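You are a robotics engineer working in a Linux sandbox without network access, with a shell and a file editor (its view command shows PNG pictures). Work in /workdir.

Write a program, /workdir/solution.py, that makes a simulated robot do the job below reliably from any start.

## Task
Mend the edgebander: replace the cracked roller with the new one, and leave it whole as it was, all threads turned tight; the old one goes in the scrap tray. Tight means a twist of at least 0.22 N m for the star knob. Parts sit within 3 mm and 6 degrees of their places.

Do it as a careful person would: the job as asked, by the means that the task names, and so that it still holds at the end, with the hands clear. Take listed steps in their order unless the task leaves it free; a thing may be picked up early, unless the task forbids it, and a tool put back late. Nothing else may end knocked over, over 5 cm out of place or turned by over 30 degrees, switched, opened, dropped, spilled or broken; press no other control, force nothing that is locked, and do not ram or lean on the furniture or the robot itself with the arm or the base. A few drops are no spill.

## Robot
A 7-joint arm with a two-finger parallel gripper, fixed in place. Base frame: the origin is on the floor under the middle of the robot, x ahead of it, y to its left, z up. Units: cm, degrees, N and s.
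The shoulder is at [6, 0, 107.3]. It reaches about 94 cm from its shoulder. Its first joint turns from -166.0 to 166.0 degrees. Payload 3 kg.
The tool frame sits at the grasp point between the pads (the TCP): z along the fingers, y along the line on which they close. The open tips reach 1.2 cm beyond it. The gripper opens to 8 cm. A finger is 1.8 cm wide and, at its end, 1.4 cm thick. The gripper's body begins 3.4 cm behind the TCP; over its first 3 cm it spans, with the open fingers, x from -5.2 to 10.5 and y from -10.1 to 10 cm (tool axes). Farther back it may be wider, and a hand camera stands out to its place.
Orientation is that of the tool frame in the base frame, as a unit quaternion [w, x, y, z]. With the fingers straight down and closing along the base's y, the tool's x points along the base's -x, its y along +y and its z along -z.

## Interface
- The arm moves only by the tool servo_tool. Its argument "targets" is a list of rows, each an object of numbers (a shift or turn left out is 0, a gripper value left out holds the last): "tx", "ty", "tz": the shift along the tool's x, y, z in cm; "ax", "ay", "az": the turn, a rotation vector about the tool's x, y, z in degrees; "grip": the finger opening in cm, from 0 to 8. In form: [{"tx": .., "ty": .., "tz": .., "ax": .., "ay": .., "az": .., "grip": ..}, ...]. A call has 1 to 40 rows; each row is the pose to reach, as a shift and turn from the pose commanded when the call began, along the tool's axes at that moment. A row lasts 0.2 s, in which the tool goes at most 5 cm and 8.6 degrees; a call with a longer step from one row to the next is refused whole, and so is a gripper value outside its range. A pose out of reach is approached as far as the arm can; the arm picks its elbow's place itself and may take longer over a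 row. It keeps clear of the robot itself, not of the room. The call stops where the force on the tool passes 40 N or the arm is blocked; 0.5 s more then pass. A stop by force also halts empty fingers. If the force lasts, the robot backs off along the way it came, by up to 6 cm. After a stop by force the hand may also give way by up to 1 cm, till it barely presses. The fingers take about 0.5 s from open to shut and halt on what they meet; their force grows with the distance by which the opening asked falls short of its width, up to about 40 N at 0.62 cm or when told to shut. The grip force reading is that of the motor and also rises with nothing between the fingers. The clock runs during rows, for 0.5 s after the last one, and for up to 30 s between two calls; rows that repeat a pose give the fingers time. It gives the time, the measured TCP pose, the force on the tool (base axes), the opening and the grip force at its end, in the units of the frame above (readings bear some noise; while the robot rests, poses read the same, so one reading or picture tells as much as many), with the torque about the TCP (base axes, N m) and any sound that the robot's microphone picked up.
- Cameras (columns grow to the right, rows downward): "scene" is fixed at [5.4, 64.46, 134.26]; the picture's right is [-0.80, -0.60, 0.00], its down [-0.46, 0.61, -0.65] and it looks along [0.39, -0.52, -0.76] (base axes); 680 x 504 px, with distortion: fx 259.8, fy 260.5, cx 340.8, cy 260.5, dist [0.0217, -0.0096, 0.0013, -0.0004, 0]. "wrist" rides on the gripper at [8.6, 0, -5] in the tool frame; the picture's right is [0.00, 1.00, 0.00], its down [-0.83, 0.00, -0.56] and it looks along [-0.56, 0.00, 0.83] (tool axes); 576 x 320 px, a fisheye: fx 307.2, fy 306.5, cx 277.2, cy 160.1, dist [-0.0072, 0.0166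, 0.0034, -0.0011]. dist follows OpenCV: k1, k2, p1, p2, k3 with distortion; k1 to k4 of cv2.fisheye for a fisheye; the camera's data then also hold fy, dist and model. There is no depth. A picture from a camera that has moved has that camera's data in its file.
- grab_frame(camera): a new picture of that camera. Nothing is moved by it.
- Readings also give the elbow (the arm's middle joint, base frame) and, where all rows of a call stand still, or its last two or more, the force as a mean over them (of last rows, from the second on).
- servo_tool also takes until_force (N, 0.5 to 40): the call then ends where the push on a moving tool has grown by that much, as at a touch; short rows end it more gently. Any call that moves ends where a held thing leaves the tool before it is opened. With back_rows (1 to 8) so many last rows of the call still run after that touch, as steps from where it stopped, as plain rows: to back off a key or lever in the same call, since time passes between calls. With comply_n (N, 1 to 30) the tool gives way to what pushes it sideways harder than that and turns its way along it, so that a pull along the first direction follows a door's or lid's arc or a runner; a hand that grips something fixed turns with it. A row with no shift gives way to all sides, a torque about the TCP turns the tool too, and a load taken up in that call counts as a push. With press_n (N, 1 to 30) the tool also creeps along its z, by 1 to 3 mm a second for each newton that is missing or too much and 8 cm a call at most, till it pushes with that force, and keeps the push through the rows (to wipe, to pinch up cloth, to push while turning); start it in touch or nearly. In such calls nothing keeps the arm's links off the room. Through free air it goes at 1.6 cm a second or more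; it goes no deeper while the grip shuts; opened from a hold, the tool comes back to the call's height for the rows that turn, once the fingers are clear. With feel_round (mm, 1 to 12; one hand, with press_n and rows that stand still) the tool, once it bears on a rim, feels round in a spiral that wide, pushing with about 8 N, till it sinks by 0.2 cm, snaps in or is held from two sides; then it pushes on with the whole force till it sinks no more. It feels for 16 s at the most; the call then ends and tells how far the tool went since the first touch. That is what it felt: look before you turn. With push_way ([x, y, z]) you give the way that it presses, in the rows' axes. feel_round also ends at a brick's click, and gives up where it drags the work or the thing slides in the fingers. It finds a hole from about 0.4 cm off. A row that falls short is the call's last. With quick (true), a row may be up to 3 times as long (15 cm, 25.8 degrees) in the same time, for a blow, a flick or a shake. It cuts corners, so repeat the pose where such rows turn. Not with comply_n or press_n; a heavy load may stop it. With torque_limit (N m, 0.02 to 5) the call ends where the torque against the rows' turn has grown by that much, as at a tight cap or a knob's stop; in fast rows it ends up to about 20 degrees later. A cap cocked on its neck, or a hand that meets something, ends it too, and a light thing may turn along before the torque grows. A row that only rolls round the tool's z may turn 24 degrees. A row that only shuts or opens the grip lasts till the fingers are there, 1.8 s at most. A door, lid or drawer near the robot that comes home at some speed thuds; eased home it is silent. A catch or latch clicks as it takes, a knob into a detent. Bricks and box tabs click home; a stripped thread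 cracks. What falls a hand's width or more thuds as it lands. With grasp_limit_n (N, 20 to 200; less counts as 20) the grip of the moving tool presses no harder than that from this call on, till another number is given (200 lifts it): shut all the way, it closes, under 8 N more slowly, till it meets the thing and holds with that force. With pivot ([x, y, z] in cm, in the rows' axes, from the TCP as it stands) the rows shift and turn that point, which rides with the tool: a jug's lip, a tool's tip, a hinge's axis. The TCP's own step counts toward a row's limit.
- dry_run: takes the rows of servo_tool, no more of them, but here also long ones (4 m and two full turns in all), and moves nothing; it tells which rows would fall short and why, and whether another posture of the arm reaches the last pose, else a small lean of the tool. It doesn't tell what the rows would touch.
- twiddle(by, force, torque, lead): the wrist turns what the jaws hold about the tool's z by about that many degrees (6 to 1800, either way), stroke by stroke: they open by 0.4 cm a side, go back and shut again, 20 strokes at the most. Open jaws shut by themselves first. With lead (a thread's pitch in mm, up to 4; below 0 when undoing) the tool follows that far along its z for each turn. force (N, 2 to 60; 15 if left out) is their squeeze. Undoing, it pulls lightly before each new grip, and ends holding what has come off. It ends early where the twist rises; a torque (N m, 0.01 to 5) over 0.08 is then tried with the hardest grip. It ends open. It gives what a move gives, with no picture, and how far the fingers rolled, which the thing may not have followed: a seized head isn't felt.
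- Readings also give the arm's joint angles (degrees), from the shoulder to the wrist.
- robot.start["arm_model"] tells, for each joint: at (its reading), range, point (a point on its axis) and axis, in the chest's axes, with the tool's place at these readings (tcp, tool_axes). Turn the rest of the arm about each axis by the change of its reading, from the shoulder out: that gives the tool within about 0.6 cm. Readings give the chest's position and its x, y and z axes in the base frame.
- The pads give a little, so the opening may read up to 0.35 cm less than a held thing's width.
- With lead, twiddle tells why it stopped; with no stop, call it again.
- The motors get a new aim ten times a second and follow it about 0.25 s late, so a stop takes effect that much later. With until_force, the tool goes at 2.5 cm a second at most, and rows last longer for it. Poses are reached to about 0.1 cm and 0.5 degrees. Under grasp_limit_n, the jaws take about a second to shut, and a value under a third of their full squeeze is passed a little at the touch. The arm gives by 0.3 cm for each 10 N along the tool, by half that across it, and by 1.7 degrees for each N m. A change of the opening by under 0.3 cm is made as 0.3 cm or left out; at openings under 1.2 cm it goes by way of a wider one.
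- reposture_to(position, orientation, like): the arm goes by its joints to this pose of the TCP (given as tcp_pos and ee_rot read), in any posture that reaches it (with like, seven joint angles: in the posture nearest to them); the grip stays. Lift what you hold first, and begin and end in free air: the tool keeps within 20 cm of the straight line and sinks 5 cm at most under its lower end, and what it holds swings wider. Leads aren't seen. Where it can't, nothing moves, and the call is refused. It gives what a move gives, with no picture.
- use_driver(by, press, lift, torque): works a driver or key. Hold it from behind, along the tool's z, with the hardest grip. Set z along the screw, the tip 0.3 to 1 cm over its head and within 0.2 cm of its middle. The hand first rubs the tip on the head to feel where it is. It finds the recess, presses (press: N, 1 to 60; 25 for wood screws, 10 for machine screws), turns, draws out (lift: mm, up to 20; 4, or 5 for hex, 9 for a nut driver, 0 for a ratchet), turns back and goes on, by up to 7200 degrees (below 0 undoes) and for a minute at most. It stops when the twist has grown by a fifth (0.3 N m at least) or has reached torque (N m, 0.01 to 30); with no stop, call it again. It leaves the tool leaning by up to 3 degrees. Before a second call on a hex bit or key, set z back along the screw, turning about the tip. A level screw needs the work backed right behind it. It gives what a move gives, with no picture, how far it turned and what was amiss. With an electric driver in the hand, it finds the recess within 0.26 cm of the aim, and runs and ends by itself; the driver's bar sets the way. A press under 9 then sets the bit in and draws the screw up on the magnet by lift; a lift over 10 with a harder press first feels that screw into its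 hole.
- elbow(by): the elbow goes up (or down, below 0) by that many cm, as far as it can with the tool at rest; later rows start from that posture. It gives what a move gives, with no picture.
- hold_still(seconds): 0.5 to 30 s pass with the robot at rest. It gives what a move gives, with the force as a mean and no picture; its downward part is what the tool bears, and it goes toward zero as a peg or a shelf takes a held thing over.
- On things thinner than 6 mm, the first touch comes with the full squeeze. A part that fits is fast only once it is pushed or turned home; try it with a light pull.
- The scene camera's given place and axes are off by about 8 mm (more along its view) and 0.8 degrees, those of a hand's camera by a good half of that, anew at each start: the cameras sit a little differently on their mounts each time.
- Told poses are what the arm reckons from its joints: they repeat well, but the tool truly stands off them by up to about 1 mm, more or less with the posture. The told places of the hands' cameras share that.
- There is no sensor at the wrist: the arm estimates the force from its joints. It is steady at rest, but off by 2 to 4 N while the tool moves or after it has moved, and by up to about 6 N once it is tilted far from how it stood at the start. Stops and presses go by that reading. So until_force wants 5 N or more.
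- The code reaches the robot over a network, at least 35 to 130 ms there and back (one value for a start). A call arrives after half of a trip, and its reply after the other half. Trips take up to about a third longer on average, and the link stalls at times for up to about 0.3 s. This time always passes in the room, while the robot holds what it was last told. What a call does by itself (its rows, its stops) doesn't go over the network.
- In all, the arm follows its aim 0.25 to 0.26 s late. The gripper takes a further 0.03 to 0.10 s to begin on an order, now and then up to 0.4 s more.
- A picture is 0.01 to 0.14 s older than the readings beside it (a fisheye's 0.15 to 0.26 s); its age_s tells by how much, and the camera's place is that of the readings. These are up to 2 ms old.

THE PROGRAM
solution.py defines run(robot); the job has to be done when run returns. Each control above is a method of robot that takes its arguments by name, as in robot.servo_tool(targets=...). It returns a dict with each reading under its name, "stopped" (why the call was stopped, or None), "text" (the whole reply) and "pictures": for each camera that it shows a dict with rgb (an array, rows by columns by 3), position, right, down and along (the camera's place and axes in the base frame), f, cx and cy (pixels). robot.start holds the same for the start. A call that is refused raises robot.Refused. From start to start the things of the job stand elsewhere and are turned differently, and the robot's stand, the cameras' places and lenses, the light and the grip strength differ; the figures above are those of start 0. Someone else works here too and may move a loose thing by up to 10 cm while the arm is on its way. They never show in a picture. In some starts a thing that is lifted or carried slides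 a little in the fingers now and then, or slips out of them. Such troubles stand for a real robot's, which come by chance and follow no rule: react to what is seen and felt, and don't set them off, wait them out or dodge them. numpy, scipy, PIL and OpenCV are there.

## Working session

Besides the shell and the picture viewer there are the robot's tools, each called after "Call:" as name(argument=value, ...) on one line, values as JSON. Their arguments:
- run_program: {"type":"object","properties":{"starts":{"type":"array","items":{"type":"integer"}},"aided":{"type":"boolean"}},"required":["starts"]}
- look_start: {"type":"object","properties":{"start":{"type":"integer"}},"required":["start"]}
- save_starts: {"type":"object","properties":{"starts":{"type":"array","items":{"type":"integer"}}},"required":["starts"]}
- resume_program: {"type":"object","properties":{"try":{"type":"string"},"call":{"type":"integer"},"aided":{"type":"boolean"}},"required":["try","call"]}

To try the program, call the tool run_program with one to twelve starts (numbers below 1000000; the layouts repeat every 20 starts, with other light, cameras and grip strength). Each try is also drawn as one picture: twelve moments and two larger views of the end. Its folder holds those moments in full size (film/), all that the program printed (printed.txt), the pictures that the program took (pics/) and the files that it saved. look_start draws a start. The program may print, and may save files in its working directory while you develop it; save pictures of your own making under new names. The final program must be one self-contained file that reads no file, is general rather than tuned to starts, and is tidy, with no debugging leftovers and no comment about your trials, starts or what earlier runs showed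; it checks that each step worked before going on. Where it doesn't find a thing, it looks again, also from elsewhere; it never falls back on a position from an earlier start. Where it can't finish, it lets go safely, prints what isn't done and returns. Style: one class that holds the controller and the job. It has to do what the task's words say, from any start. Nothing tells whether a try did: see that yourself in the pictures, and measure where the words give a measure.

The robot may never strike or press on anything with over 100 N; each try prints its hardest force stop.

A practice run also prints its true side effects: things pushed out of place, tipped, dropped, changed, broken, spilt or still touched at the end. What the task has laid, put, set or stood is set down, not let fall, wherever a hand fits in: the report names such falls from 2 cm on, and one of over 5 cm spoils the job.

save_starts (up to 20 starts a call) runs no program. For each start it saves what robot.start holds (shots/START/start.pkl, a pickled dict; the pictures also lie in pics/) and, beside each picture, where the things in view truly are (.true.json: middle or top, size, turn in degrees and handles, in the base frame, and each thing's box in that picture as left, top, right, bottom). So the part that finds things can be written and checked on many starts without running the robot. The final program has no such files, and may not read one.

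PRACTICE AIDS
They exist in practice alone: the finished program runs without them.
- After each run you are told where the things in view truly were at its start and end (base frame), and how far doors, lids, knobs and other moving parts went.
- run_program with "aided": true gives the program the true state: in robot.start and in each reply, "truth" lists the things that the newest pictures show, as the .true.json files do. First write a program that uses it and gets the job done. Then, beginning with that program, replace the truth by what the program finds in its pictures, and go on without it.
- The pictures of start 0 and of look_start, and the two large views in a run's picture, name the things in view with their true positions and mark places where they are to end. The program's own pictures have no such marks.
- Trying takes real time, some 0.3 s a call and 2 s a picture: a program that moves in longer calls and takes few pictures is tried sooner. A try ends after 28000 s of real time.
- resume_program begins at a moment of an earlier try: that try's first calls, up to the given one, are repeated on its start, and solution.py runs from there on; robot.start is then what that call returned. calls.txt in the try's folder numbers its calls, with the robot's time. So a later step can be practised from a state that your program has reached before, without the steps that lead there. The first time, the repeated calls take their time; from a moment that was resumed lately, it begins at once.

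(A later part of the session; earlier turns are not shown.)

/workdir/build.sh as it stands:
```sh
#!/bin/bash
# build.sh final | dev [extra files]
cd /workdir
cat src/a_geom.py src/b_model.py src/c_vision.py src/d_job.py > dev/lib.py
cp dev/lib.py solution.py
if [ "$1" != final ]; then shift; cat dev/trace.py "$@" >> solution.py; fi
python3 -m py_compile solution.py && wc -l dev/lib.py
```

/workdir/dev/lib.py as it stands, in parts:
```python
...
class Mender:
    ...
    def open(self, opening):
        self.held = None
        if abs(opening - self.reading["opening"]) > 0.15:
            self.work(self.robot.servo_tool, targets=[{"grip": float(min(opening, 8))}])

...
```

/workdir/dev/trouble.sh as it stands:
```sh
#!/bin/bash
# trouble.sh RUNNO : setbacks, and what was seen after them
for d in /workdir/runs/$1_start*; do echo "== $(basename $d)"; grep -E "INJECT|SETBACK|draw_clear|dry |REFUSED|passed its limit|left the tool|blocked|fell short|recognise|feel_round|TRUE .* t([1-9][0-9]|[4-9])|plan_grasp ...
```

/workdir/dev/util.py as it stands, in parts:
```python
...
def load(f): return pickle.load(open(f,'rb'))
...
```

Call:
run_program(starts=[170,171,172,173,174,175,176,177], aided=true)

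```text
start 170: the program ran to its end; ended at 789 s after 305 calls; force stops 0; side effects: none; picture: runs/025_start170/film.png
truly, at the start (base frame, cm): roller middle [39.7, 67.9, 76.1], turned -3.0 degrees; bridge bar middle [47.4, 46.0, 81.6], turned -45.0 degrees; star knob middle [45.7, 44.3, 83.2], turned -45.0 degrees; cracked roller middle [45.7, 44.3, 78.9], turned -45.0 degrees; scrap top [17.7, 72.8, 74.4], turned -45.0 degrees; screw foot middle [55.4, 24.5, 75.6], turned -45.0 degrees; screw foot middle [61.4, 30.5, 75.6], turned -45.0 degrees; leg socket middle [61.3, 18.6, 75.7], turned -51.0 degrees
truly, at the end (base frame, cm): roller middle [45.7, 44.2, 78.9], turned -8.0 degrees; bridge bar middle [47.4, 46.0, 81.6], turned -45.0 degrees; star knob middle [45.7, 44.3, 83.2], turned 68.0 degrees; cracked roller middle [18.0, 73.1, 76.5], turned -45.0 degrees; scrap top [17.7, 72.8, 74.4], turned -45.0 degrees; scrap tray middle [17.7, 72.8, 75.4], turned -45.0 degrees; edgebander leaflet middle [58.5, 77.2, 87.3], turned -32.0 degrees
Setback in the step 'take off the bridge bar': the bridge bar slipped out of the fingers.
Setback in the step 'take off the bridge bar': the bridge bar slipped out of the fingers.
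Setback in the step 'fit the new roller': the new roller is no longer where it was.
The edgebander is mended.

start 171: the program ran to its end; ended at 786 s after 287 calls; force stops 0; side effects: none; picture: runs/025_start171/film.png
truly, at the start (base frame, cm): roller middle [-0.5, 56.4, 76.1], turned 128.0 degrees; bridge bar middle [33.3, 39.0, 81.6], turned -45.0 degrees; star knob middle [31.5, 37.2, 83.2], turned -45.0 degrees; cracked roller middle [31.5, 37.2, 78.9], turned -45.0 degrees; scrap top [3.5, 65.8, 74.4], turned -45.0 degrees; scrap tray middle [3.5, 65.8, 75.4], turned -45.0 degrees
truly, at the end (base frame, cm): roller middle [31.5, 37.2, 78.9], turned 128.0 degrees; bridge bar middle [33.3, 39.0, 81.6], turned -45.0 degrees; star knob middle [31.5, 37.2, 83.2], turned 72.0 degrees; cracked roller middle [3.7, 66.0, 76.5], turned -45.0 degrees; scrap top [3.5, 65.8, 74.4], turned -45.0 degrees; scrap tray middle [3.5, 65.8, 75.4], turned -45.0 degrees; edgebander leaflet middle [41.2, 70.5, 87.3], turned -62.0 degrees
Setback in the step 'take off the bridge bar': the bridge bar slipped out of the fingers.
Setback in the step 'screw the star knob tight': the star knob slipped out of the fingers.
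The edgebander is mended.

start 172: the program ran to its end; ended at 731 s after 263 calls; force stops 0; side effects: none; picture: runs/025_start172/film.png
truly, at the start (base frame, cm): roller middle [20.5, 55.5, 76.1], turned 50.0 degrees; bridge bar middle [51.0, 42.5, 81.6], turned -45.0 degrees; star knob middle [49.2, 40.7, 83.2], turned -45.0 degrees; cracked roller middle [49.2, 40.7, 78.9], turned -45.0 degrees; scrap top [31.6, 65.4, 74.4], turned 154.0 degrees; scrap tray middle [31.6, 65.4, 75.4], turned 154.0 degrees
truly, at the end (base frame, cm): roller middle [49.2, 40.8, 78.9], turned 50.0 degrees; bridge bar middle [51.0, 42.5, 81.6], turned -45.0 degrees; star knob middle [49.2, 40.7, 83.2], turned 132.0 degrees; cracked roller middle [31.6, 65.7, 76.5], turned -45.0 degrees; scrap top [31.6, 65.4, 74.4], turned 154.0 degrees; scrap tray middle [31.6, 65.4, 75.4], turned 154.0 degrees; edgebander leaflet middle [48.1, 81.8, 87.3], turned -58.0 degrees
Setback in the step 'screw the star knob tight': the star knob slipped out of the fingers.
The edgebander is mended.

start 173: the program ran to its end; ended at 730 s after 260 calls; force stops 0; side effects: none; picture: runs/025_start173/film.png
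truly, at the start (base frame, cm): roller middle [19.8, 46.5, 76.1], turned 120.0 degrees; bridge bar middle [47.4, 39.0, 81.6], turned -45.0 degrees; star knob middle [45.7, 37.2, 83.2], turned -45.0 degrees; cracked roller middle [45.7, 37.2, 78.9], turned -45.0 degrees; scrap top [17.7, 65.8, 74.4], turned -45.0 degrees; screw foot middle [55.4, 17.5, 75.6], turned -45.0 degrees; screw foot middle [61.4, 23.5, 75.6], turned -45.0 degrees; leg socket middle [61.3, 11.6, 75.7], turned -51.0 degrees; leg socket middle [67.3, 17.6, 75.7], turned -47.0 degrees; screw foot middle [67.4, 29.5, 75.6], turned -45.0 degrees; leg socket middle [73.3, 23.6, 75.7], turned -43.0 degrees; screw foot middle [73.4, 35.5, 75.6], turned -45.0 degrees
truly, at the end (base frame, cm): roller middle [45.7, 37.2, 78.9], turned 120.0 degrees; bridge bar middle [47.4, 39.0, 81.6], turned -45.0 degrees; star knob middle [45.7, 37.2, 83.2], turned 133.0 degrees; cracked roller middle [17.8, 66.0, 76.5], turned -46.0 degrees; scrap top [17.7, 65.8, 74.4], turned -45.0 degrees; scrap tray middle [17.7, 65.8, 75.4], turned -45.0 degrees; edgebander leaflet middle [55.2, 67.9, 87.3], turned -39.0 degrees
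Setback in the step 'take off the bridge bar': the bridge bar slipped out of the fingers.
Setback in the step 'fit the bridge bar': the bridge bar slipped out of the fingers.
The edgebander is mended.

start 174: the program ran to its end; ended at 725 s after 258 calls; force stops 1, the hardest at 40 N; side effects: none; picture: runs/025_start174/film.png
truly, at the start (base frame, cm): roller middle [29.6, 42.9, 76.1], turned -10.0 degrees; bridge bar middle [47.4, 24.8, 81.6], turned -45.0 degrees; star knob middle [45.7, 23.1, 83.2], turned -45.0 degrees; cracked roller middle [45.7, 23.1, 78.9], turned -45.0 degrees; scrap top [17.7, 51.6, 74.4], turned -45.0 degrees; screw foot middle [61.4, 9.4, 75.6], turned -45.0 degrees; screw foot middle [55.4, 3.3, 75.6], turned -45.0 degrees; screw foot middle [67.4, 15.4, 75.6], turned -45.0 degrees; screw foot middle [73.4, 21.4, 75.6], turned -45.0 degrees; leg socket middle [67.3, 3.4, 75.7], turned -47.0 degrees; leg socket middle [61.3, -2.6, 75.7], turned -51.0 degrees; leg socket middle [73.3, 9.4, 75.7], turned -43.0 degrees
truly, at the end (base frame, cm): roller middle [45.7, 23.1, 78.9], turned -10.0 degrees; bridge bar middle [47.4, 24.8, 81.6], turned -45.0 degrees; star knob middle [45.7, 23.1, 83.2], turned 133.0 degrees; cracked roller middle [18.0, 52.0, 76.5], turned -45.0 degrees; scrap top [17.7, 51.6, 74.4], turned -45.0 degrees; scrap tray middle [17.7, 51.6, 75.4], turned -45.0 degrees; edgebander leaflet middle [42.1, 59.3, 87.3], turned -53.0 degrees
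Setback in the step 'fit the new roller': the new roller slipped out of the fingers.
Setback in the step 'fit the new roller': the new roller slipped out of the fingers.
The edgebander is mended.

start 175: the program ran to its end; ended at 818 s after 320 calls; force stops 0; side effects: none; picture: runs/025_start175/film.png
truly, at the start (base frame, cm): roller middle [13.6, 53.7, 76.1], turned 152.0 degrees; bridge bar middle [43.9, 42.5, 81.6], turned -45.0 degrees; star knob middle [42.1, 40.7, 83.2], turned -45.0 degrees; cracked roller middle [42.1, 40.7, 78.9], turned -45.0 degrees; scrap top [25.4, 60.7, 74.4], turned 10.0 degrees; scrap tray middle [25.4, 60.7, 75.4], turned 10.0 degrees
truly, at the end (base frame, cm): roller middle [42.1, 40.8, 78.9], turned 152.0 degrees; bridge bar middle [43.9, 42.5, 81.6], turned -45.0 degrees; star knob middle [42.1, 40.7, 83.2], turned 12.0 degrees; cracked roller middle [25.4, 60.7, 76.5], turned -52.0 degrees; scrap top [25.4, 60.8, 74.4], turned 10.0 degrees; scrap tray middle [25.4, 60.8, 75.4], turned 10.0 degrees; edgebander leaflet middle [50.3, 72.0, 87.3], turned -29.0 degrees
Setback in the step 'take off the star knob': the star knob slipped out of the fingers.
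Setback in the step 'put the cracked roller in the scrap tray': the cracked roller slipped out of the fingers.
Setback in the step 'screw the star knob tight': the star knob slipped out of the fingers.
The edgebander is mended.

start 176: the program ran to its end; ended at 762 s after 304 calls; force stops 2, the hardest at 40 N; side effects: none; picture: runs/025_start176/film.png
truly, at the start (base frame, cm): roller middle [27.8, 32.5, 76.1], turned -41.0 degrees; bridge bar middle [43.9, 35.4, 81.6], turned -45.0 degrees; star knob middle [42.1, 33.7, 83.2], turned -45.0 degrees; cracked roller middle [42.1, 33.7, 78.9], turned -45.0 degrees; scrap top [16.5, 58.9, 74.4], turned 145.0 degrees; screw foot middle [51.8, 13.9, 75.6], turned -45.0 degrees; leg socket middle [57.8, 8.0, 75.7], turned -51.0 degrees; screw foot middle [57.8, 19.9, 75.6], turned -45.0 degrees; leg socket middle [63.8, 14.0, 75.7], turned -47.0 degrees; screw foot middle [63.9, 26.0, 75.6], turned -45.0 degrees; leg socket middle [69.8, 20.0, 75.7], turned -43.0 degrees; screw foot middle [69.9, 32.0, 75.6], turned -45.0 degrees; leg socket middle [75.8, 26.0, 75.7], turned -39.0 degrees
truly, at the end (base frame, cm): roller middle [42.1, 33.6, 78.9], turned -26.0 degrees; bridge bar middle [44.0, 35.4, 81.6], turned -45.0 degrees; star knob middle [42.1, 33.7, 83.2], turned 66.0 degrees; cracked roller middle [16.5, 59.0, 76.5], turned -45.0 degrees; scrap top [16.5, 58.9, 74.4], turned 145.0 degrees; scrap tray middle [16.5, 58.9, 75.4], turned 145.0 degrees; edgebander leaflet middle [48.3, 64.7, 87.3], turned -57.0 degrees
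Setback in the step 'take off the bridge bar': the bridge bar slipped out of the fingers.
Setback in the step 'take off the bridge bar': the bridge bar slipped out of the fingers.
Setback in the step 'screw the star knob tight': the star knob slipped out of the fingers.
The edgebander is mended.

start 177: the program ran to its end; ended at 696 s after 236 calls; force stops 0; side effects: none; picture: runs/025_start177/film.png
truly, at the start (base frame, cm): roller middle [16.9, 44.4, 76.1], turned -51.0 degrees; bridge bar middle [43.9, 35.4, 81.6], turned -45.0 degrees; star knob middle [42.1, 33.7, 83.2], turned -45.0 degrees; cracked roller middle [42.1, 33.7, 78.9], turned -45.0 degrees; scrap top [14.1, 62.2, 74.4], turned -45.0 degrees
truly, at the end (base frame, cm): roller middle [42.1, 33.7, 78.9], turned -52.0 degrees; bridge bar middle [43.9, 35.4, 81.6], turned -45.0 degrees; star knob middle [42.1, 33.7, 83.2], turned 74.0 degrees; cracked roller middle [14.3, 62.5, 76.5], turned -45.0 degrees; scrap top [14.1, 62.2, 74.4], turned -45.0 degrees; scrap tray middle [14.1, 62.2, 75.4], turned -45.0 degrees; edgebander leaflet middle [49.8, 71.5, 87.3], turned -36.0 degrees
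The edgebander is mended.
```

```bash
cd /workdir && dev/trouble.sh 025 150 | grep -v "recognise new roller\|recognise scrap" | head -90; grep -B3 -A3 "passed its limit" runs/025_start17[46]/log.txt | cut -c14-210
```

```text
== 025_start170
INJECT plan {('bridge bar', 'off', 'away'): 0, ('bridge bar', 'on', 'away'): 0, ('bridge bar', 'off', 'spindle'): 0}
dry would fall short: row 1 (row 1: joint 7 at its end (1 is at the shoulder); short by 11.7 cm and 106.0 degrees; another p
INJECT slip of ('bridge bar', 'off', 'spindle') row 6 of 8 (2.49 -0.03 7.86 y-0.0 t0.0)
SETBACK in pick : the bridge bar slipped out of the fingers
recognise bridge bar (2.47 -0.01 5.19 y0.5 t0.0)
INJECT slip of ('bridge bar', 'off', 'away') row 2 of 12 (-6.25 3.99 7.81 y-20.0 t0.4)
SETBACK in set_down : the bridge bar slipped out of the fingers
recognise bridge bar (-6.28 3.91 0.48 y-20.7 t0.0)
recognise bridge bar (-6.32 3.88 0.51 y-20.7 t0.0)
SETBACK in pick : the new roller is no longer where it was
INJECT slip of ('bridge bar', 'on', 'away') row 1 of 4 (-6.11 4.02 0.74 y-19.7 t0.4)
INJECT still held
== 025_start171
INJECT plan {('star knob', 'on', 'away'): 0, ('star knob', 'on', 'spindle'): 0, ('bridge bar', 'off', 'spindle'): 1}
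dry would fall short: row 1 (row 1: joint 7 at its end (1 is at the shoulder); short by 10.9 cm and 91.0 degrees; another po
INJECT slip of ('bridge bar', 'off', 'spindle') row 2 of 3 (2.48 0.05 9.07 y0.0 t0.1)
SETBACK in set_down : the bridge bar slipped out of the fingers
recognise bridge bar (2.48 0.04 5.15 y-0.0 t0.0)
#204 servo t499 {'press_n': 10, 'feel_round': 4} (2.47 0.08 6.01 y0.3 t0.3) o3.15 F[-1.9, 0.8, 0.8] Tz0.22 q7 -18 STOP stopped in row 2: it sank and b
INJECT slip of ('star knob', 'on', 'away') row 1 of 3 (-6.09 -9.60 1.63 y30.4 t0.4)
INJECT still held
INJECT slip of ('star knob', 'on', 'spindle') row 1 of 3 (-0.04 -0.02 8.89 y29.8 t0.2)
SETBACK in thread_onto_spindle : the star knob slipped out of the fingers
recognise star knob (-0.02 0.01 7.57 y-27.1 t0.0)
== 025_start172
INJECT plan {('star knob', 'off', 'spindle'): 0, ('star knob', 'on', 'spindle'): 0, ('bridge bar', 'on', 'away'): 0}
INJECT slip of ('star knob', 'off', 'spindle') row 1 of 3 (-0.02 -0.03 8.58 y-110.0 t0.5)
INJECT still held
dry would fall short: row 1 (row 1: joint 7 at its end (1 is at the shoulder); short by 11.3 cm and 111.0 degrees; another p
INJECT slip of ('bridge bar', 'on', 'away') row 1 of 4 (-6.13 4.06 0.79 y-20.1 t0.4)
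INJECT still held
INJECT slip of ('star knob', 'on', 'spindle') row 1 of 4 (-0.02 0.00 9.40 y29.4 t0.0)
SETBACK in thread_onto_spindle : the star knob slipped out of the fingers
recognise star knob (-0.00 -0.00 7.57 y27.3 t0.0)
== 025_start173
INJECT plan {('star knob', 'on', 'spindle'): 1, ('bridge bar', 'on', 'spindle'): 0, ('bridge bar', 'off', 'spindle'): 0}
dry would fall short: row 1 (row 1: joint 7 at its end (1 is at the shoulder); short by 11.9 cm and 109.0 degrees; another p
INJECT slip of ('bridge bar', 'off', 'spindle') row 2 of 8 (2.52 -0.04 6.02 y-0.1 t0.1)
SETBACK in pick : the bridge bar slipped out of the fingers
recognise bridge bar (2.48 -0.04 5.18 y0.4 t0.0)
#181 servo t450 {'press_n': 10, 'feel_round': 4} (0.01 -0.02 3.87 y-0.2 t0.2) o4.07 F[1.2, 1.8, -1.0] Tz-0.04 q7 13 STOP stopped in row 2: it sank and
INJECT slip of ('bridge bar', 'on', 'spindle') row 1 of 4 (2.55 -0.06 8.72 y0.7 t0.3)
SETBACK in thread_onto_spindle : the bridge bar slipped out of the fingers
recognise bridge bar (2.50 -0.00 5.15 y0.3 t0.0)
INJECT slip of ('star knob', 'on', 'spindle') row 3 of 16 (0.03 -0.07 8.23 y29.4 t0.1)
INJECT still held
#242 servo t544 {'press_n': 10, 'feel_round': 4} (0.01 0.03 9.03 y-3.8 t0.5) o3.00 F[-3.7, -18.1, 9.8] Tz-0.22 q7 13  
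== 025_start174
INJECT plan {('new roller', 'on', 'spindle'): 0, ('new roller', 'on', 'away'): 1, ('star knob', 'off', 'away'): 1}
#59 twidd t162 {'by': -1080, 'lead': -1.25, 'torque': 1.0} (-0.06 0.15 8.04 y-138.9 t0.9) o3.88 F[0.2, 0.1, -1.6] Tz-0.13 q7 -208 STOP the force on th
dry would fall short: row 1 (row 1: joint 7 at its end (1 is at the shoulder); short by 12.0 cm and 117.0 degrees; another p
INJECT slip of ('star knob', 'off', 'away') row 1 of 17 (-6.25 -9.48 2.50 y29.3 t0.2)
INJECT still held
INJECT slip of ('new roller', 'on', 'away') row 6 of 16 (2.71 25.32 4.63 y-44.9 t0.0)
SETBACK in thread_onto_spindle : the new roller slipped out of the fingers
INJECT slip of ('new roller', 'on', 'spindle') row 1 of 4 (0.09 -0.03 10.33 y-44.4 t0.2)
SETBACK in thread_onto_spindle : the new roller slipped out of the fingers
== 025_start175
INJECT plan {('star knob', 'off', 'spindle'): 0, ('star knob', 'on', 'spindle'): 0, ('cracked roller', 'off', 'spindle'): 1}
INJECT slip of ('star knob', 'off', 'spindle') row 2 of 3 (0.01 -0.02 9.00 y-99.8 t0.5)
INJECT still held
dry would fall short: row 1 (row 1: joint 7 at its end (1 is at the shoulder); short by 11.3 cm and 103.0 degrees; another p
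#71 servo t272 {'until_force': 15} (0.11 -0.06 10.16 y-129.8 t0.5) o0.00 F[-0.1, -1.7, -0.8] Tz0.12 q7 -196 STOP stopped in row 2: the held thing left
SETBACK in set_down : the star knob slipped out of the fingers
recognise star knob (-0.02 0.02 7.61 y20.1 t0.0)
dry would fall short: row 1 (row 1: joint 7 at its end (1 is at the shoulder); short by 11.2 cm and 103.0 degrees; another p
INJECT slip of ('cracked roller', 'off', 'spindle') row 1 of 3 (0.00 0.01 10.26 y0.0 t0.0)
SETBACK in scrap_old_roller : the cracked roller slipped out of the fingers
recognise cracked roller (0.03 -0.01 2.41 y-45.0 t0.0)
recognise cracked roller (-0.04 0.01 2.56 y-0.0 t0.0)
INJECT slip of ('star knob', 'on', 'spindle') row 1 of 5 (-0.01 0.07 9.57 y30.1 t0.5)
SETBACK in thread_onto_spindle : the star knob slipped out of the fingers
recognise star knob (-0.04 0.01 7.61 y30.4 t0.0)
== 025_start176
INJECT plan {('bridge bar', 'off', 'away'): 0, ('bridge bar', 'off', 'spindle'): 0, ('star knob', 'on', 'away'): 1}
#59 twidd t97 {'by': -1080, 'lead': -1.25, 'torque': 1.0} (-0.04 -0.08 7.87 y-129.5 t0.2) o4.13 F[-0.7, -0.6, -0.2] Tz-0.08 q7 -202 STOP the force on 
#61 twidd t101 {'by': -1080, 'lead': -1.25, 'torque': 1.0} (-0.08 -0.06 7.88 y-129.5 t0.2) o4.20 F[-0.5, -0.8, 0.2] Tz0.01 q7 -202 STOP the force on t
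dry would fall short: row 1 (row 1: joint 7 at its end (1 is at the shoulder); short by 11.7 cm and 106.0 degrees; another p
INJECT slip of ('bridge bar', 'off', 'spindle') row 6 of 8 (2.49 0.02 7.86 y-0.1 t0.1)
SETBACK in pick : the bridge bar slipped out of the fingers
recognise bridge bar (2.53 -0.01 5.17 y-0.1 t0.0)
INJECT slip of ('bridge bar', 'off', 'away') row 5 of 12 (-6.19 4.01 5.91 y-20.0 t0.6)
SETBACK in set_down : the bridge bar slipped out of the fingers
recognise bridge bar (-6.27 3.48 0.48 y-18.1 t0.0)
recognise bridge bar (-6.27 3.48 0.49 y-18.0 t0.0)
#238 servo t518 {'press_n': 10, 'feel_round': 4} (2.60 -0.06 6.09 y0.2 t0.3) o3.14 F[-1.9, -0.2, -0.9] Tz0.24 q7 18 STOP stopped in row 2: it sank and
INJECT slip of ('star knob', 'on', 'away') row 1 of 12 (-6.16 -9.37 2.74 y-30.3 t0.3)
SETBACK in thread_onto_spindle : the star knob slipped out of the fingers
recognise star knob (-6.23 -9.39 1.16 y-30.1 t0.0)
t174/log.txt-      #56 servo t91  (-0.00 0.06 7.75 y-29.1 t0.0) o5.40 F[0.2, 1.4, 0.0] Tz-0.07 q7 14  
t174/log.txt-      #57 servo t93  (0.01 0.07 7.75 y-29.2 t0.1) o3.02 F[0.4, 1.5, 0.3] Tz-0.06 q7 14  
t174/log.txt-      #58 servo t94  (0.01 0.07 7.75 y-29.2 t0.1) o3.02 F[0.6, 1.8, 0.1] Tz-0.06 q7 14  
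t174/log.txt:      #59 twidd t162 {'by': -1080, 'lead': -1.25, 'torque': 1.0} (-0.06 0.15 8.04 y-138.9 t0.9) o3.88 F[0.2, 0.1, -1.6] Tz-0.13 q7 -208 STOP the force on the tool passed its limit at 4
t174/log.txt-      #60 servo t164  (0.04 0.00 8.08 y-139.1 t0.8) o3.02 F[3.1, -0.5, -0.1] Tz-0.09 q7 -207  
t174/log.txt-      #61 twidd t226 {'by': -1080, 'lead': -1.25, 'torque': 1.0} (0.03 0.01 8.20 y-148.8 t1.1) o4.66 F[0.8, 1.9, -0.1] Tz-0.13 q7 -201  fingers rolled: -710.0 | strokes: 5
t174/log.txt-      #62 servo t227  (0.03 0.01 8.20 y-148.8 t1.2) o3.04 F[0.7, 2.1, 0.0] Tz-0.13 q7 -201  

t176/log.txt-      #56 servo t84  (-0.01 -0.08 7.79 y30.1 t0.2) o5.40 F[-1.2, 0.1, -0.5] Tz-0.04 q7 -23  
t176/log.txt-      #57 servo t86  (-0.01 -0.01 7.79 y30.1 t0.3) o3.02 F[-0.8, 1.4, -1.1] Tz0.05 q7 -22  
t176/log.txt-      #58 servo t87  (-0.01 -0.01 7.79 y30.1 t0.3) o3.02 F[-0.7, 0.9, -1.0] Tz0.08 q7 -22  
t176/log.txt:      #59 twidd t97 {'by': -1080, 'lead': -1.25, 'torque': 1.0} (-0.04 -0.08 7.87 y-129.5 t0.2) o4.13 F[-0.7, -0.6, -0.2] Tz-0.08 q7 -202 STOP the force on the tool passed its limit at
t176/log.txt-      #60 servo t98  (-0.08 -0.05 7.88 y-129.5 t0.2) o3.02 F[-1.0, -0.1, 0.3] Tz0.00 q7 -202  
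t176/log.txt:      #61 twidd t101 {'by': -1080, 'lead': -1.25, 'torque': 1.0} (-0.08 -0.06 7.88 y-129.5 t0.2) o4.20 F[-0.5, -0.8, 0.2] Tz0.01 q7 -202 STOP the force on the tool passed its limit at 
t176/log.txt-      #62 servo t103  (-0.09 -0.06 7.88 y-129.5 t0.2) o3.02 F[-0.5, -0.4, 0.2] Tz0.05 q7 -202  
t176/log.txt-      #63 twidd t175 {'by': -1080, 'lead': -1.25, 'torque': 1.0} (-0.06 -0.01 8.21 y-129.4 t0.7) o4.75 F[-1.4, 0.0, 0.1] Tz-0.06 q7 -201  fingers rolled: -900.0 | strokes: 6
t176/log.txt-      #64 servo t177  (-0.07 -0.03 8.21 y-129.4 t0.7) o3.02 F[-1.5, -0.1, 0.3] Tz-0.08 q7 -201  
```

```bash
cd /workdir && grep -h "twidd" runs/025_start17[46]/log.txt | cut -c7-420; echo; for d in runs/017_start1* runs/025_start*; do echo -n "$(basename $d): "; grep -B1 -m1 "twidd" $d/log.txt | sed 's/^ *//; s/{[^}]*}//; s/fingers rolled/rolled/' | cut -c1-125 | tr '\n' ' ' | sed 's/Tz[^ ]*//g; s/F\[[^]]*\]//g; s/  */ /g'; echo; done; python3 -c "
import pickle; d=pickle.load(open('shots/0/start.pkl','rb')); print(d['arm_model']['range'])"
```

```text
#59 twidd t162 {'by': -1080, 'lead': -1.25, 'torque': 1.0} (-0.06 0.15 8.04 y-138.9 t0.9) o3.88 F[0.2, 0.1, -1.6] Tz-0.13 q7 -208 STOP the force on the tool passed its limit at 40 N (the readings are from after the stop); the commanded pose is n fingers rolled: -970.0 | strokes: 6
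#61 twidd t226 {'by': -1080, 'lead': -1.25, 'torque': 1.0} (0.03 0.01 8.20 y-148.8 t1.1) o4.66 F[0.8, 1.9, -0.1] Tz-0.13 q7 -201  fingers rolled: -710.0 | strokes: 5
#63 twidd t272 {'by': -1080, 'lead': -1.25, 'torque': 1.0} (0.01 0.07 8.90 y-138.8 t1.0) o3.06 F[-1.8, 0.3, -1.5] Tz-0.20 q7 -206 STOP it has come off its thread and is still held fingers rolled: -550.0 | strokes: 4
#242 twidd t569 {'by': 360, 'lead': 1.25, 'torque': 0.45} (0.01 0.01 8.29 y0.2 t1.0) o4.76 F[0.3, 0.3, -2.1] Tz-0.12 q7 -0  fingers rolled: 360.0 | strokes: 4
#247 twidd t639 {'by': 1080, 'lead': 1.25, 'torque': 0.45} (0.06 -0.01 8.00 y-110.9 t0.8) o4.76 F[-0.3, 1.4, 0.0] Tz-0.11 q7 99  fingers rolled: 1010.0 | strokes: 7
#249 twidd t711 {'by': 1080, 'lead': 1.25, 'torque': 0.45} (0.08 0.03 7.83 y27.5 t0.5) o4.76 F[-0.2, 4.1, 0.8] Tz-0.13 q7 -34 STOP the twist at the wrist rose to the torque asked for fingers rolled: 801.0 | strokes: 7
#59 twidd t97 {'by': -1080, 'lead': -1.25, 'torque': 1.0} (-0.04 -0.08 7.87 y-129.5 t0.2) o4.13 F[-0.7, -0.6, -0.2] Tz-0.08 q7 -202 STOP the force on the tool passed its limit at 40 N (the readings are from after the stop); the commanded pose is n fingers rolled: -200.0 | strokes: 2
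#61 twidd t101 {'by': -1080, 'lead': -1.25, 'torque': 1.0} (-0.08 -0.06 7.88 y-129.5 t0.2) o4.20 F[-0.5, -0.8, 0.2] Tz0.01 q7 -202 STOP the force on the tool passed its limit at 40 N (the readings are from after the stop); the commanded pose is n fingers rolled: 0.0 | strokes: 0
#63 twidd t175 {'by': -1080, 'lead': -1.25, 'torque': 1.0} (-0.06 -0.01 8.21 y-129.4 t0.7) o4.75 F[-1.4, 0.0, 0.1] Tz-0.06 q7 -201  fingers rolled: -900.0 | strokes: 6
#65 twidd t250 {'by': -1080, 'lead': -1.25, 'torque': 1.0} (-0.06 -0.04 8.60 y-129.2 t0.5) o4.75 F[-0.8, -0.6, -0.4] Tz-0.01 q7 -201  fingers rolled: -900.0 | strokes: 6
#67 twidd t268 {'by': -1080, 'lead': -1.25, 'torque': 1.0} (-0.01 -0.07 9.18 y-128.9 t0.7) o3.05 F[-1.0, -0.8, -1.6] Tz-0.08 q7 -202 STOP it has come off its thread and is still held fingers rolled: -180.0 | strokes: 2
#288 twidd t610 {'by': 360, 'lead': 1.25, 'torque': 0.45} (0.02 -0.03 8.38 y0.6 t0.4) o4.75 F[-0.2, -0.3, -1.3] Tz-0.01 q7 10  fingers rolled: 360.0 | strokes: 4
#293 twidd t680 {'by': 1080, 'lead': 1.25, 'torque': 0.45} (-0.04 -0.03 7.97 y-100.2 t0.7) o4.75 F[-0.7, -2.1, -1.2] Tz0.04 q7 101  fingers rolled: 1000.0 | strokes: 7
#295 twidd t749 {'by': 1080, 'lead': 1.25, 'torque': 0.45} (-0.01 0.01 7.67 y18.6 t1.3) o4.73 F[-1.0, -0.2, -0.7] Tz0.12 q7 -11 STOP the twist at the wrist rose to the torque asked for fingers rolled: 833.0 | strokes: 7

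017_start100: #61 servo t90 (0.02 0.05 7.65 y30.1 t0.2) o3.02 q7 -20 #62 twidd t154 (0.00 0.09 8.01 y-120.0 t0.5) o4.75 q7 -200 rolled: -930.0 | strokes: 6 
017_start101: #61 servo t95 (0.01 0.03 7.73 y30.1 t0.5) o3.03 q7 -23 #62 twidd t159 (-0.09 -0.04 8.02 y-119.4 t0.6) o4.76 q7 -207 rolled: -930.0 | strokes: 6 
017_start102: #58 servo t89 (-0.00 0.03 7.66 y30.2 t0.1) o3.02 q7 -32 #59 twidd t154 (-0.03 0.06 7.98 y-129.4 t0.9) o4.75 q7 -202 rolled: -920.0 | strokes: 6 
017_start103: #61 servo t91 (-0.02 0.05 7.76 y29.5 t0.5) o3.03 q7 -19 #62 twidd t158 (0.02 0.04 8.06 y-130.1 t0.3) o4.74 q7 -196 rolled: -920.0 | strokes: 6 
017_start104: #58 servo t91 (0.01 -0.00 7.71 y30.8 t0.3) o3.04 q7 -40 #59 twidd t157 (0.01 -0.00 7.99 y-138.7 t0.9) o4.75 q7 -209 rolled: -910.0 | strokes: 6 
017_start105: #61 servo t96 (-0.06 0.02 7.64 y30.0 t0.2) o3.04 q7 -20 #62 twidd t159 (-0.05 0.06 8.05 y-130.0 t0.9) o4.76 q7 -197 rolled: -920.0 | strokes: 6 
017_start106: #61 servo t94 (0.01 0.01 7.75 y29.6 t0.2) o3.04 q7 -11 #62 twidd t159 (0.09 0.10 8.15 y-130.3 t0.5) o4.74 q7 -192 rolled: -920.0 | strokes: 6 
017_start107: #61 servo t92 (0.01 -0.11 7.73 y29.9 t0.3) o3.04 q7 -37 #62 twidd t158 (0.08 -0.06 8.03 y-140.0 t0.4) o4.76 q7 -200 rolled: -910.0 | strokes: 6 
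017_start108: #61 servo t96 (0.05 0.02 7.69 y30.1 t0.2) o3.04 q7 -56 #62 twidd t160 (0.00 -0.01 8.11 y-149.7 t0.6) o4.74 q7 -204 rolled: -900.0 | strokes: 6 
017_start109: #61 servo t95 (0.01 0.06 7.61 y31.1 t0.2) o3.02 q7 -29 #62 twidd t159 (-0.02 0.05 7.92 y-138.5 t0.8) o4.75 q7 -198 rolled: -910.0 | strokes: 6 
017_start110: #58 servo t95 (0.04 -0.05 7.69 y-29.6 t0.0) o3.04 q7 25 #59 twidd t161 (0.03 -0.05 8.06 y-129.4 t0.7) o4.76 q7 -199 rolled: -980.0 | strokes: 6 
017_start111: #58 servo t91 (-0.00 0.01 7.70 y-30.2 t0.3) o3.02 q7 54 #59 twidd t157 (0.05 -0.01 7.98 y-119.9 t0.3) o4.75 q7 -190 rolled: -990.0 | strokes: 6 
025_start170: #59 servo t97 (0.01 0.06 7.69 y30.7 t0.1) o3.03 q7 -24 #60 twidd t162 (-0.02 0.06 8.01 y-128.7 t0.5) o4.75 q7 -199 rolled: -920.0 | strokes: 6 
025_start171: #58 servo t95 (0.10 0.00 7.68 y-30.3 t0.4) o3.04 q7 51 #59 twidd t160 (0.11 0.02 8.09 y-120.4 t0.4) o4.76 q7 -192 rolled: -990.0 | strokes: 6 
025_start172: #57 servo t86 (-0.01 -0.04 7.68 y-30.4 t0.3) o3.04 q7 27 #58 twidd t152 (-0.00 0.01 8.06 y-140.4 t0.6) o4.75 q7 -192 rolled: -970.0 | strokes: 6 
025_start173: #57 servo t92 (0.05 0.02 7.67 y-30.4 t0.3) o3.02 q7 33 #58 twidd t158 (0.05 -0.00 8.03 y-130.2 t0.3) o4.75 q7 -200 rolled: -980.0 | strokes: 6 
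025_start174: #58 servo t94 (0.01 0.07 7.75 y-29.2 t0.1) o3.02 q7 14 #59 twidd t162 (-0.06 0.15 8.04 y-138.9 t0.9) o3.88 q7 -208 STOP the force on the tool passed its 
025_start175: #59 servo t95 (-0.05 0.05 7.73 y-30.8 t0.2) o3.04 q7 26 #60 twidd t160 (0.05 -0.03 8.05 y-130.2 t0.3) o4.76 q7 -198 rolled: -980.0 | strokes: 6 
025_start176: #58 servo t87 (-0.01 -0.01 7.79 y30.1 t0.3) o3.02 q7 -22 #59 twidd t97 (-0.04 -0.08 7.87 y-129.5 t0.2) o4.13 q7 -202 STOP the force on the tool passed it 
025_start177: #56 servo t92 (0.04 0.07 7.66 y30.5 t0.2) o3.02 q7 -44 #57 twidd t157 (-0.02 0.03 8.04 y-169.1 t0.9) o4.76 q7 -176 rolled: -880.0 | strokes: 6 
[[-164.0, 164.0], [-99.0, 99.0], [-164.0, 164.0], [6.0, 174.0], [-164.0, 164.0], [-33.0, 179.0], [-209.0, 119.0]]
```

```bash
cd /workdir && sed -n 56,62p runs/025_start176/calls.txt && cp dev/lib.py solution.py && cat >> solution.py <<'EOF'

def run(robot):
    import itertools
    for force in (15, 15, 15, 15, 9, 9, 9, 9, 15, 15, 9, 9):
        robot.servo_tool(targets=[{"grip": g} for g in (3.75, 3.4, 3.05, 2.7, 0)])
        o = robot.twiddle(by=-200, lead=-1.25, torque=1.0, force=force)
        print(force, o["time_s"], o["tcp_pos"], o["opening"], o["joint angles"][-1], (o["stopped"] or "")[:50], o["text"].split("fingers rolled")[-1][:30].replace("\n", " "))
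        if "come off" in o["text"]: break
EOF
```

```text
56 84.2 s servo_tool
57 85.9 s servo_tool
58 86.9 s servo_tool
59 96.7 s twiddle
60 98.3 s servo_tool
61 101.1 s twiddle
62 102.6 s servo_tool
```

Call:
resume_program(try="025_start176", call=58)

```text
start 176: the program ran to its end; ended at 327 s after 22 calls; force stops 0; side effects: eb knob is still touched; picture: runs/026_start176/film.png
truly, at the start (base frame, cm): roller middle [27.8, 32.5, 76.1], turned -41.0 degrees; bridge bar middle [43.9, 35.4, 81.6], turned -45.0 degrees; star knob middle [42.1, 33.7, 83.2], turned -45.0 degrees; cracked roller middle [42.1, 33.7, 78.9], turned -45.0 degrees; scrap top [16.5, 58.9, 74.4], turned 145.0 degrees; screw foot middle [51.8, 13.9, 75.6], turned -45.0 degrees; leg socket middle [57.8, 8.0, 75.7], turned -51.0 degrees; screw foot middle [57.8, 19.9, 75.6], turned -45.0 degrees; leg socket middle [63.8, 14.0, 75.7], turned -47.0 degrees; screw foot middle [63.9, 26.0, 75.6], turned -45.0 degrees; leg socket middle [69.8, 20.0, 75.7], turned -43.0 degrees; screw foot middle [69.9, 32.0, 75.6], turned -45.0 degrees; leg socket middle [75.8, 26.0, 75.7], turned -39.0 degrees
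truly, at the end (base frame, cm): roller middle [27.8, 32.5, 76.1], turned -41.0 degrees; bridge bar middle [43.9, 35.4, 81.6], turned -45.0 degrees; star knob middle [42.2, 33.6, 84.5], turned -24.0 degrees; cracked roller middle [42.1, 33.7, 78.9], turned -45.0 degrees; scrap top [16.5, 58.9, 74.4], turned 145.0 degrees; screw foot middle [57.8, 19.9, 75.6], turned -45.0 degrees; screw foot middle [51.8, 13.9, 75.6], turned -45.0 degrees; screw foot middle [63.9, 26.0, 75.6], turned -45.0 degrees; screw foot middle [69.9, 32.0, 75.6], turned -45.0 degrees; leg socket middle [63.8, 14.0, 75.7], turned -47.0 degrees; edgebander leaflet middle [48.3, 64.7, 87.3], turned -57.0 degrees; leg socket middle [69.8, 20.0, 75.7], turned -43.0 degrees; leg socket middle [75.8, 26.0, 75.7], turned -39.0 degrees; scrap tray middle [16.5, 58.9, 75.4], turned 145.0 degrees
15 99.0 [42.11, 33.63, 84.28] 4.75 -202.2  : -200.0 strokes: 2
15 131.4 [42.13, 33.62, 84.39] 4.75 -58.8  : -200.0 strokes: 3
15 154.8 [42.08, 33.66, 84.48] 4.75 -76.6  : -200.0 strokes: 3
15 178.6 [42.09, 33.66, 84.57] 4.75 -94.6  : -200.0 strokes: 3
9 206.7 [42.06, 33.65, 84.69] 4.75 -112.6  : -200.0 strokes: 3
9 227.8 [42.09, 33.64, 84.78] 4.75 -130.7  : -200.0 strokes: 3
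9 248.5 [42.07, 33.63, 84.82] 4.75 -148.9  : -200.0 strokes: 2
9 268.6 [42.11, 33.63, 84.93] 4.75 -167.0  : -200.0 strokes: 2
15 288.9 [42.11, 33.66, 85.0] 4.75 -184.7  : -200.0 strokes: 2
15 309.4 [42.14, 33.7, 85.13] 4.75 -202.2  : -200.0 strokes: 2
9 327.4 [42.13, 33.58, 85.74] 3.05 -200.8 it has come off its thread and is still held : -180.0 strokes: 2 stopped: i
```

```bash
cd /workdir && ./build.sh final && md5sum solution.py && awk 'length>120' solution.py | wc -l
```

```text
1157 dev/lib.py
a67781be53a74ce65863e239c790bcbf  solution.py
0
```

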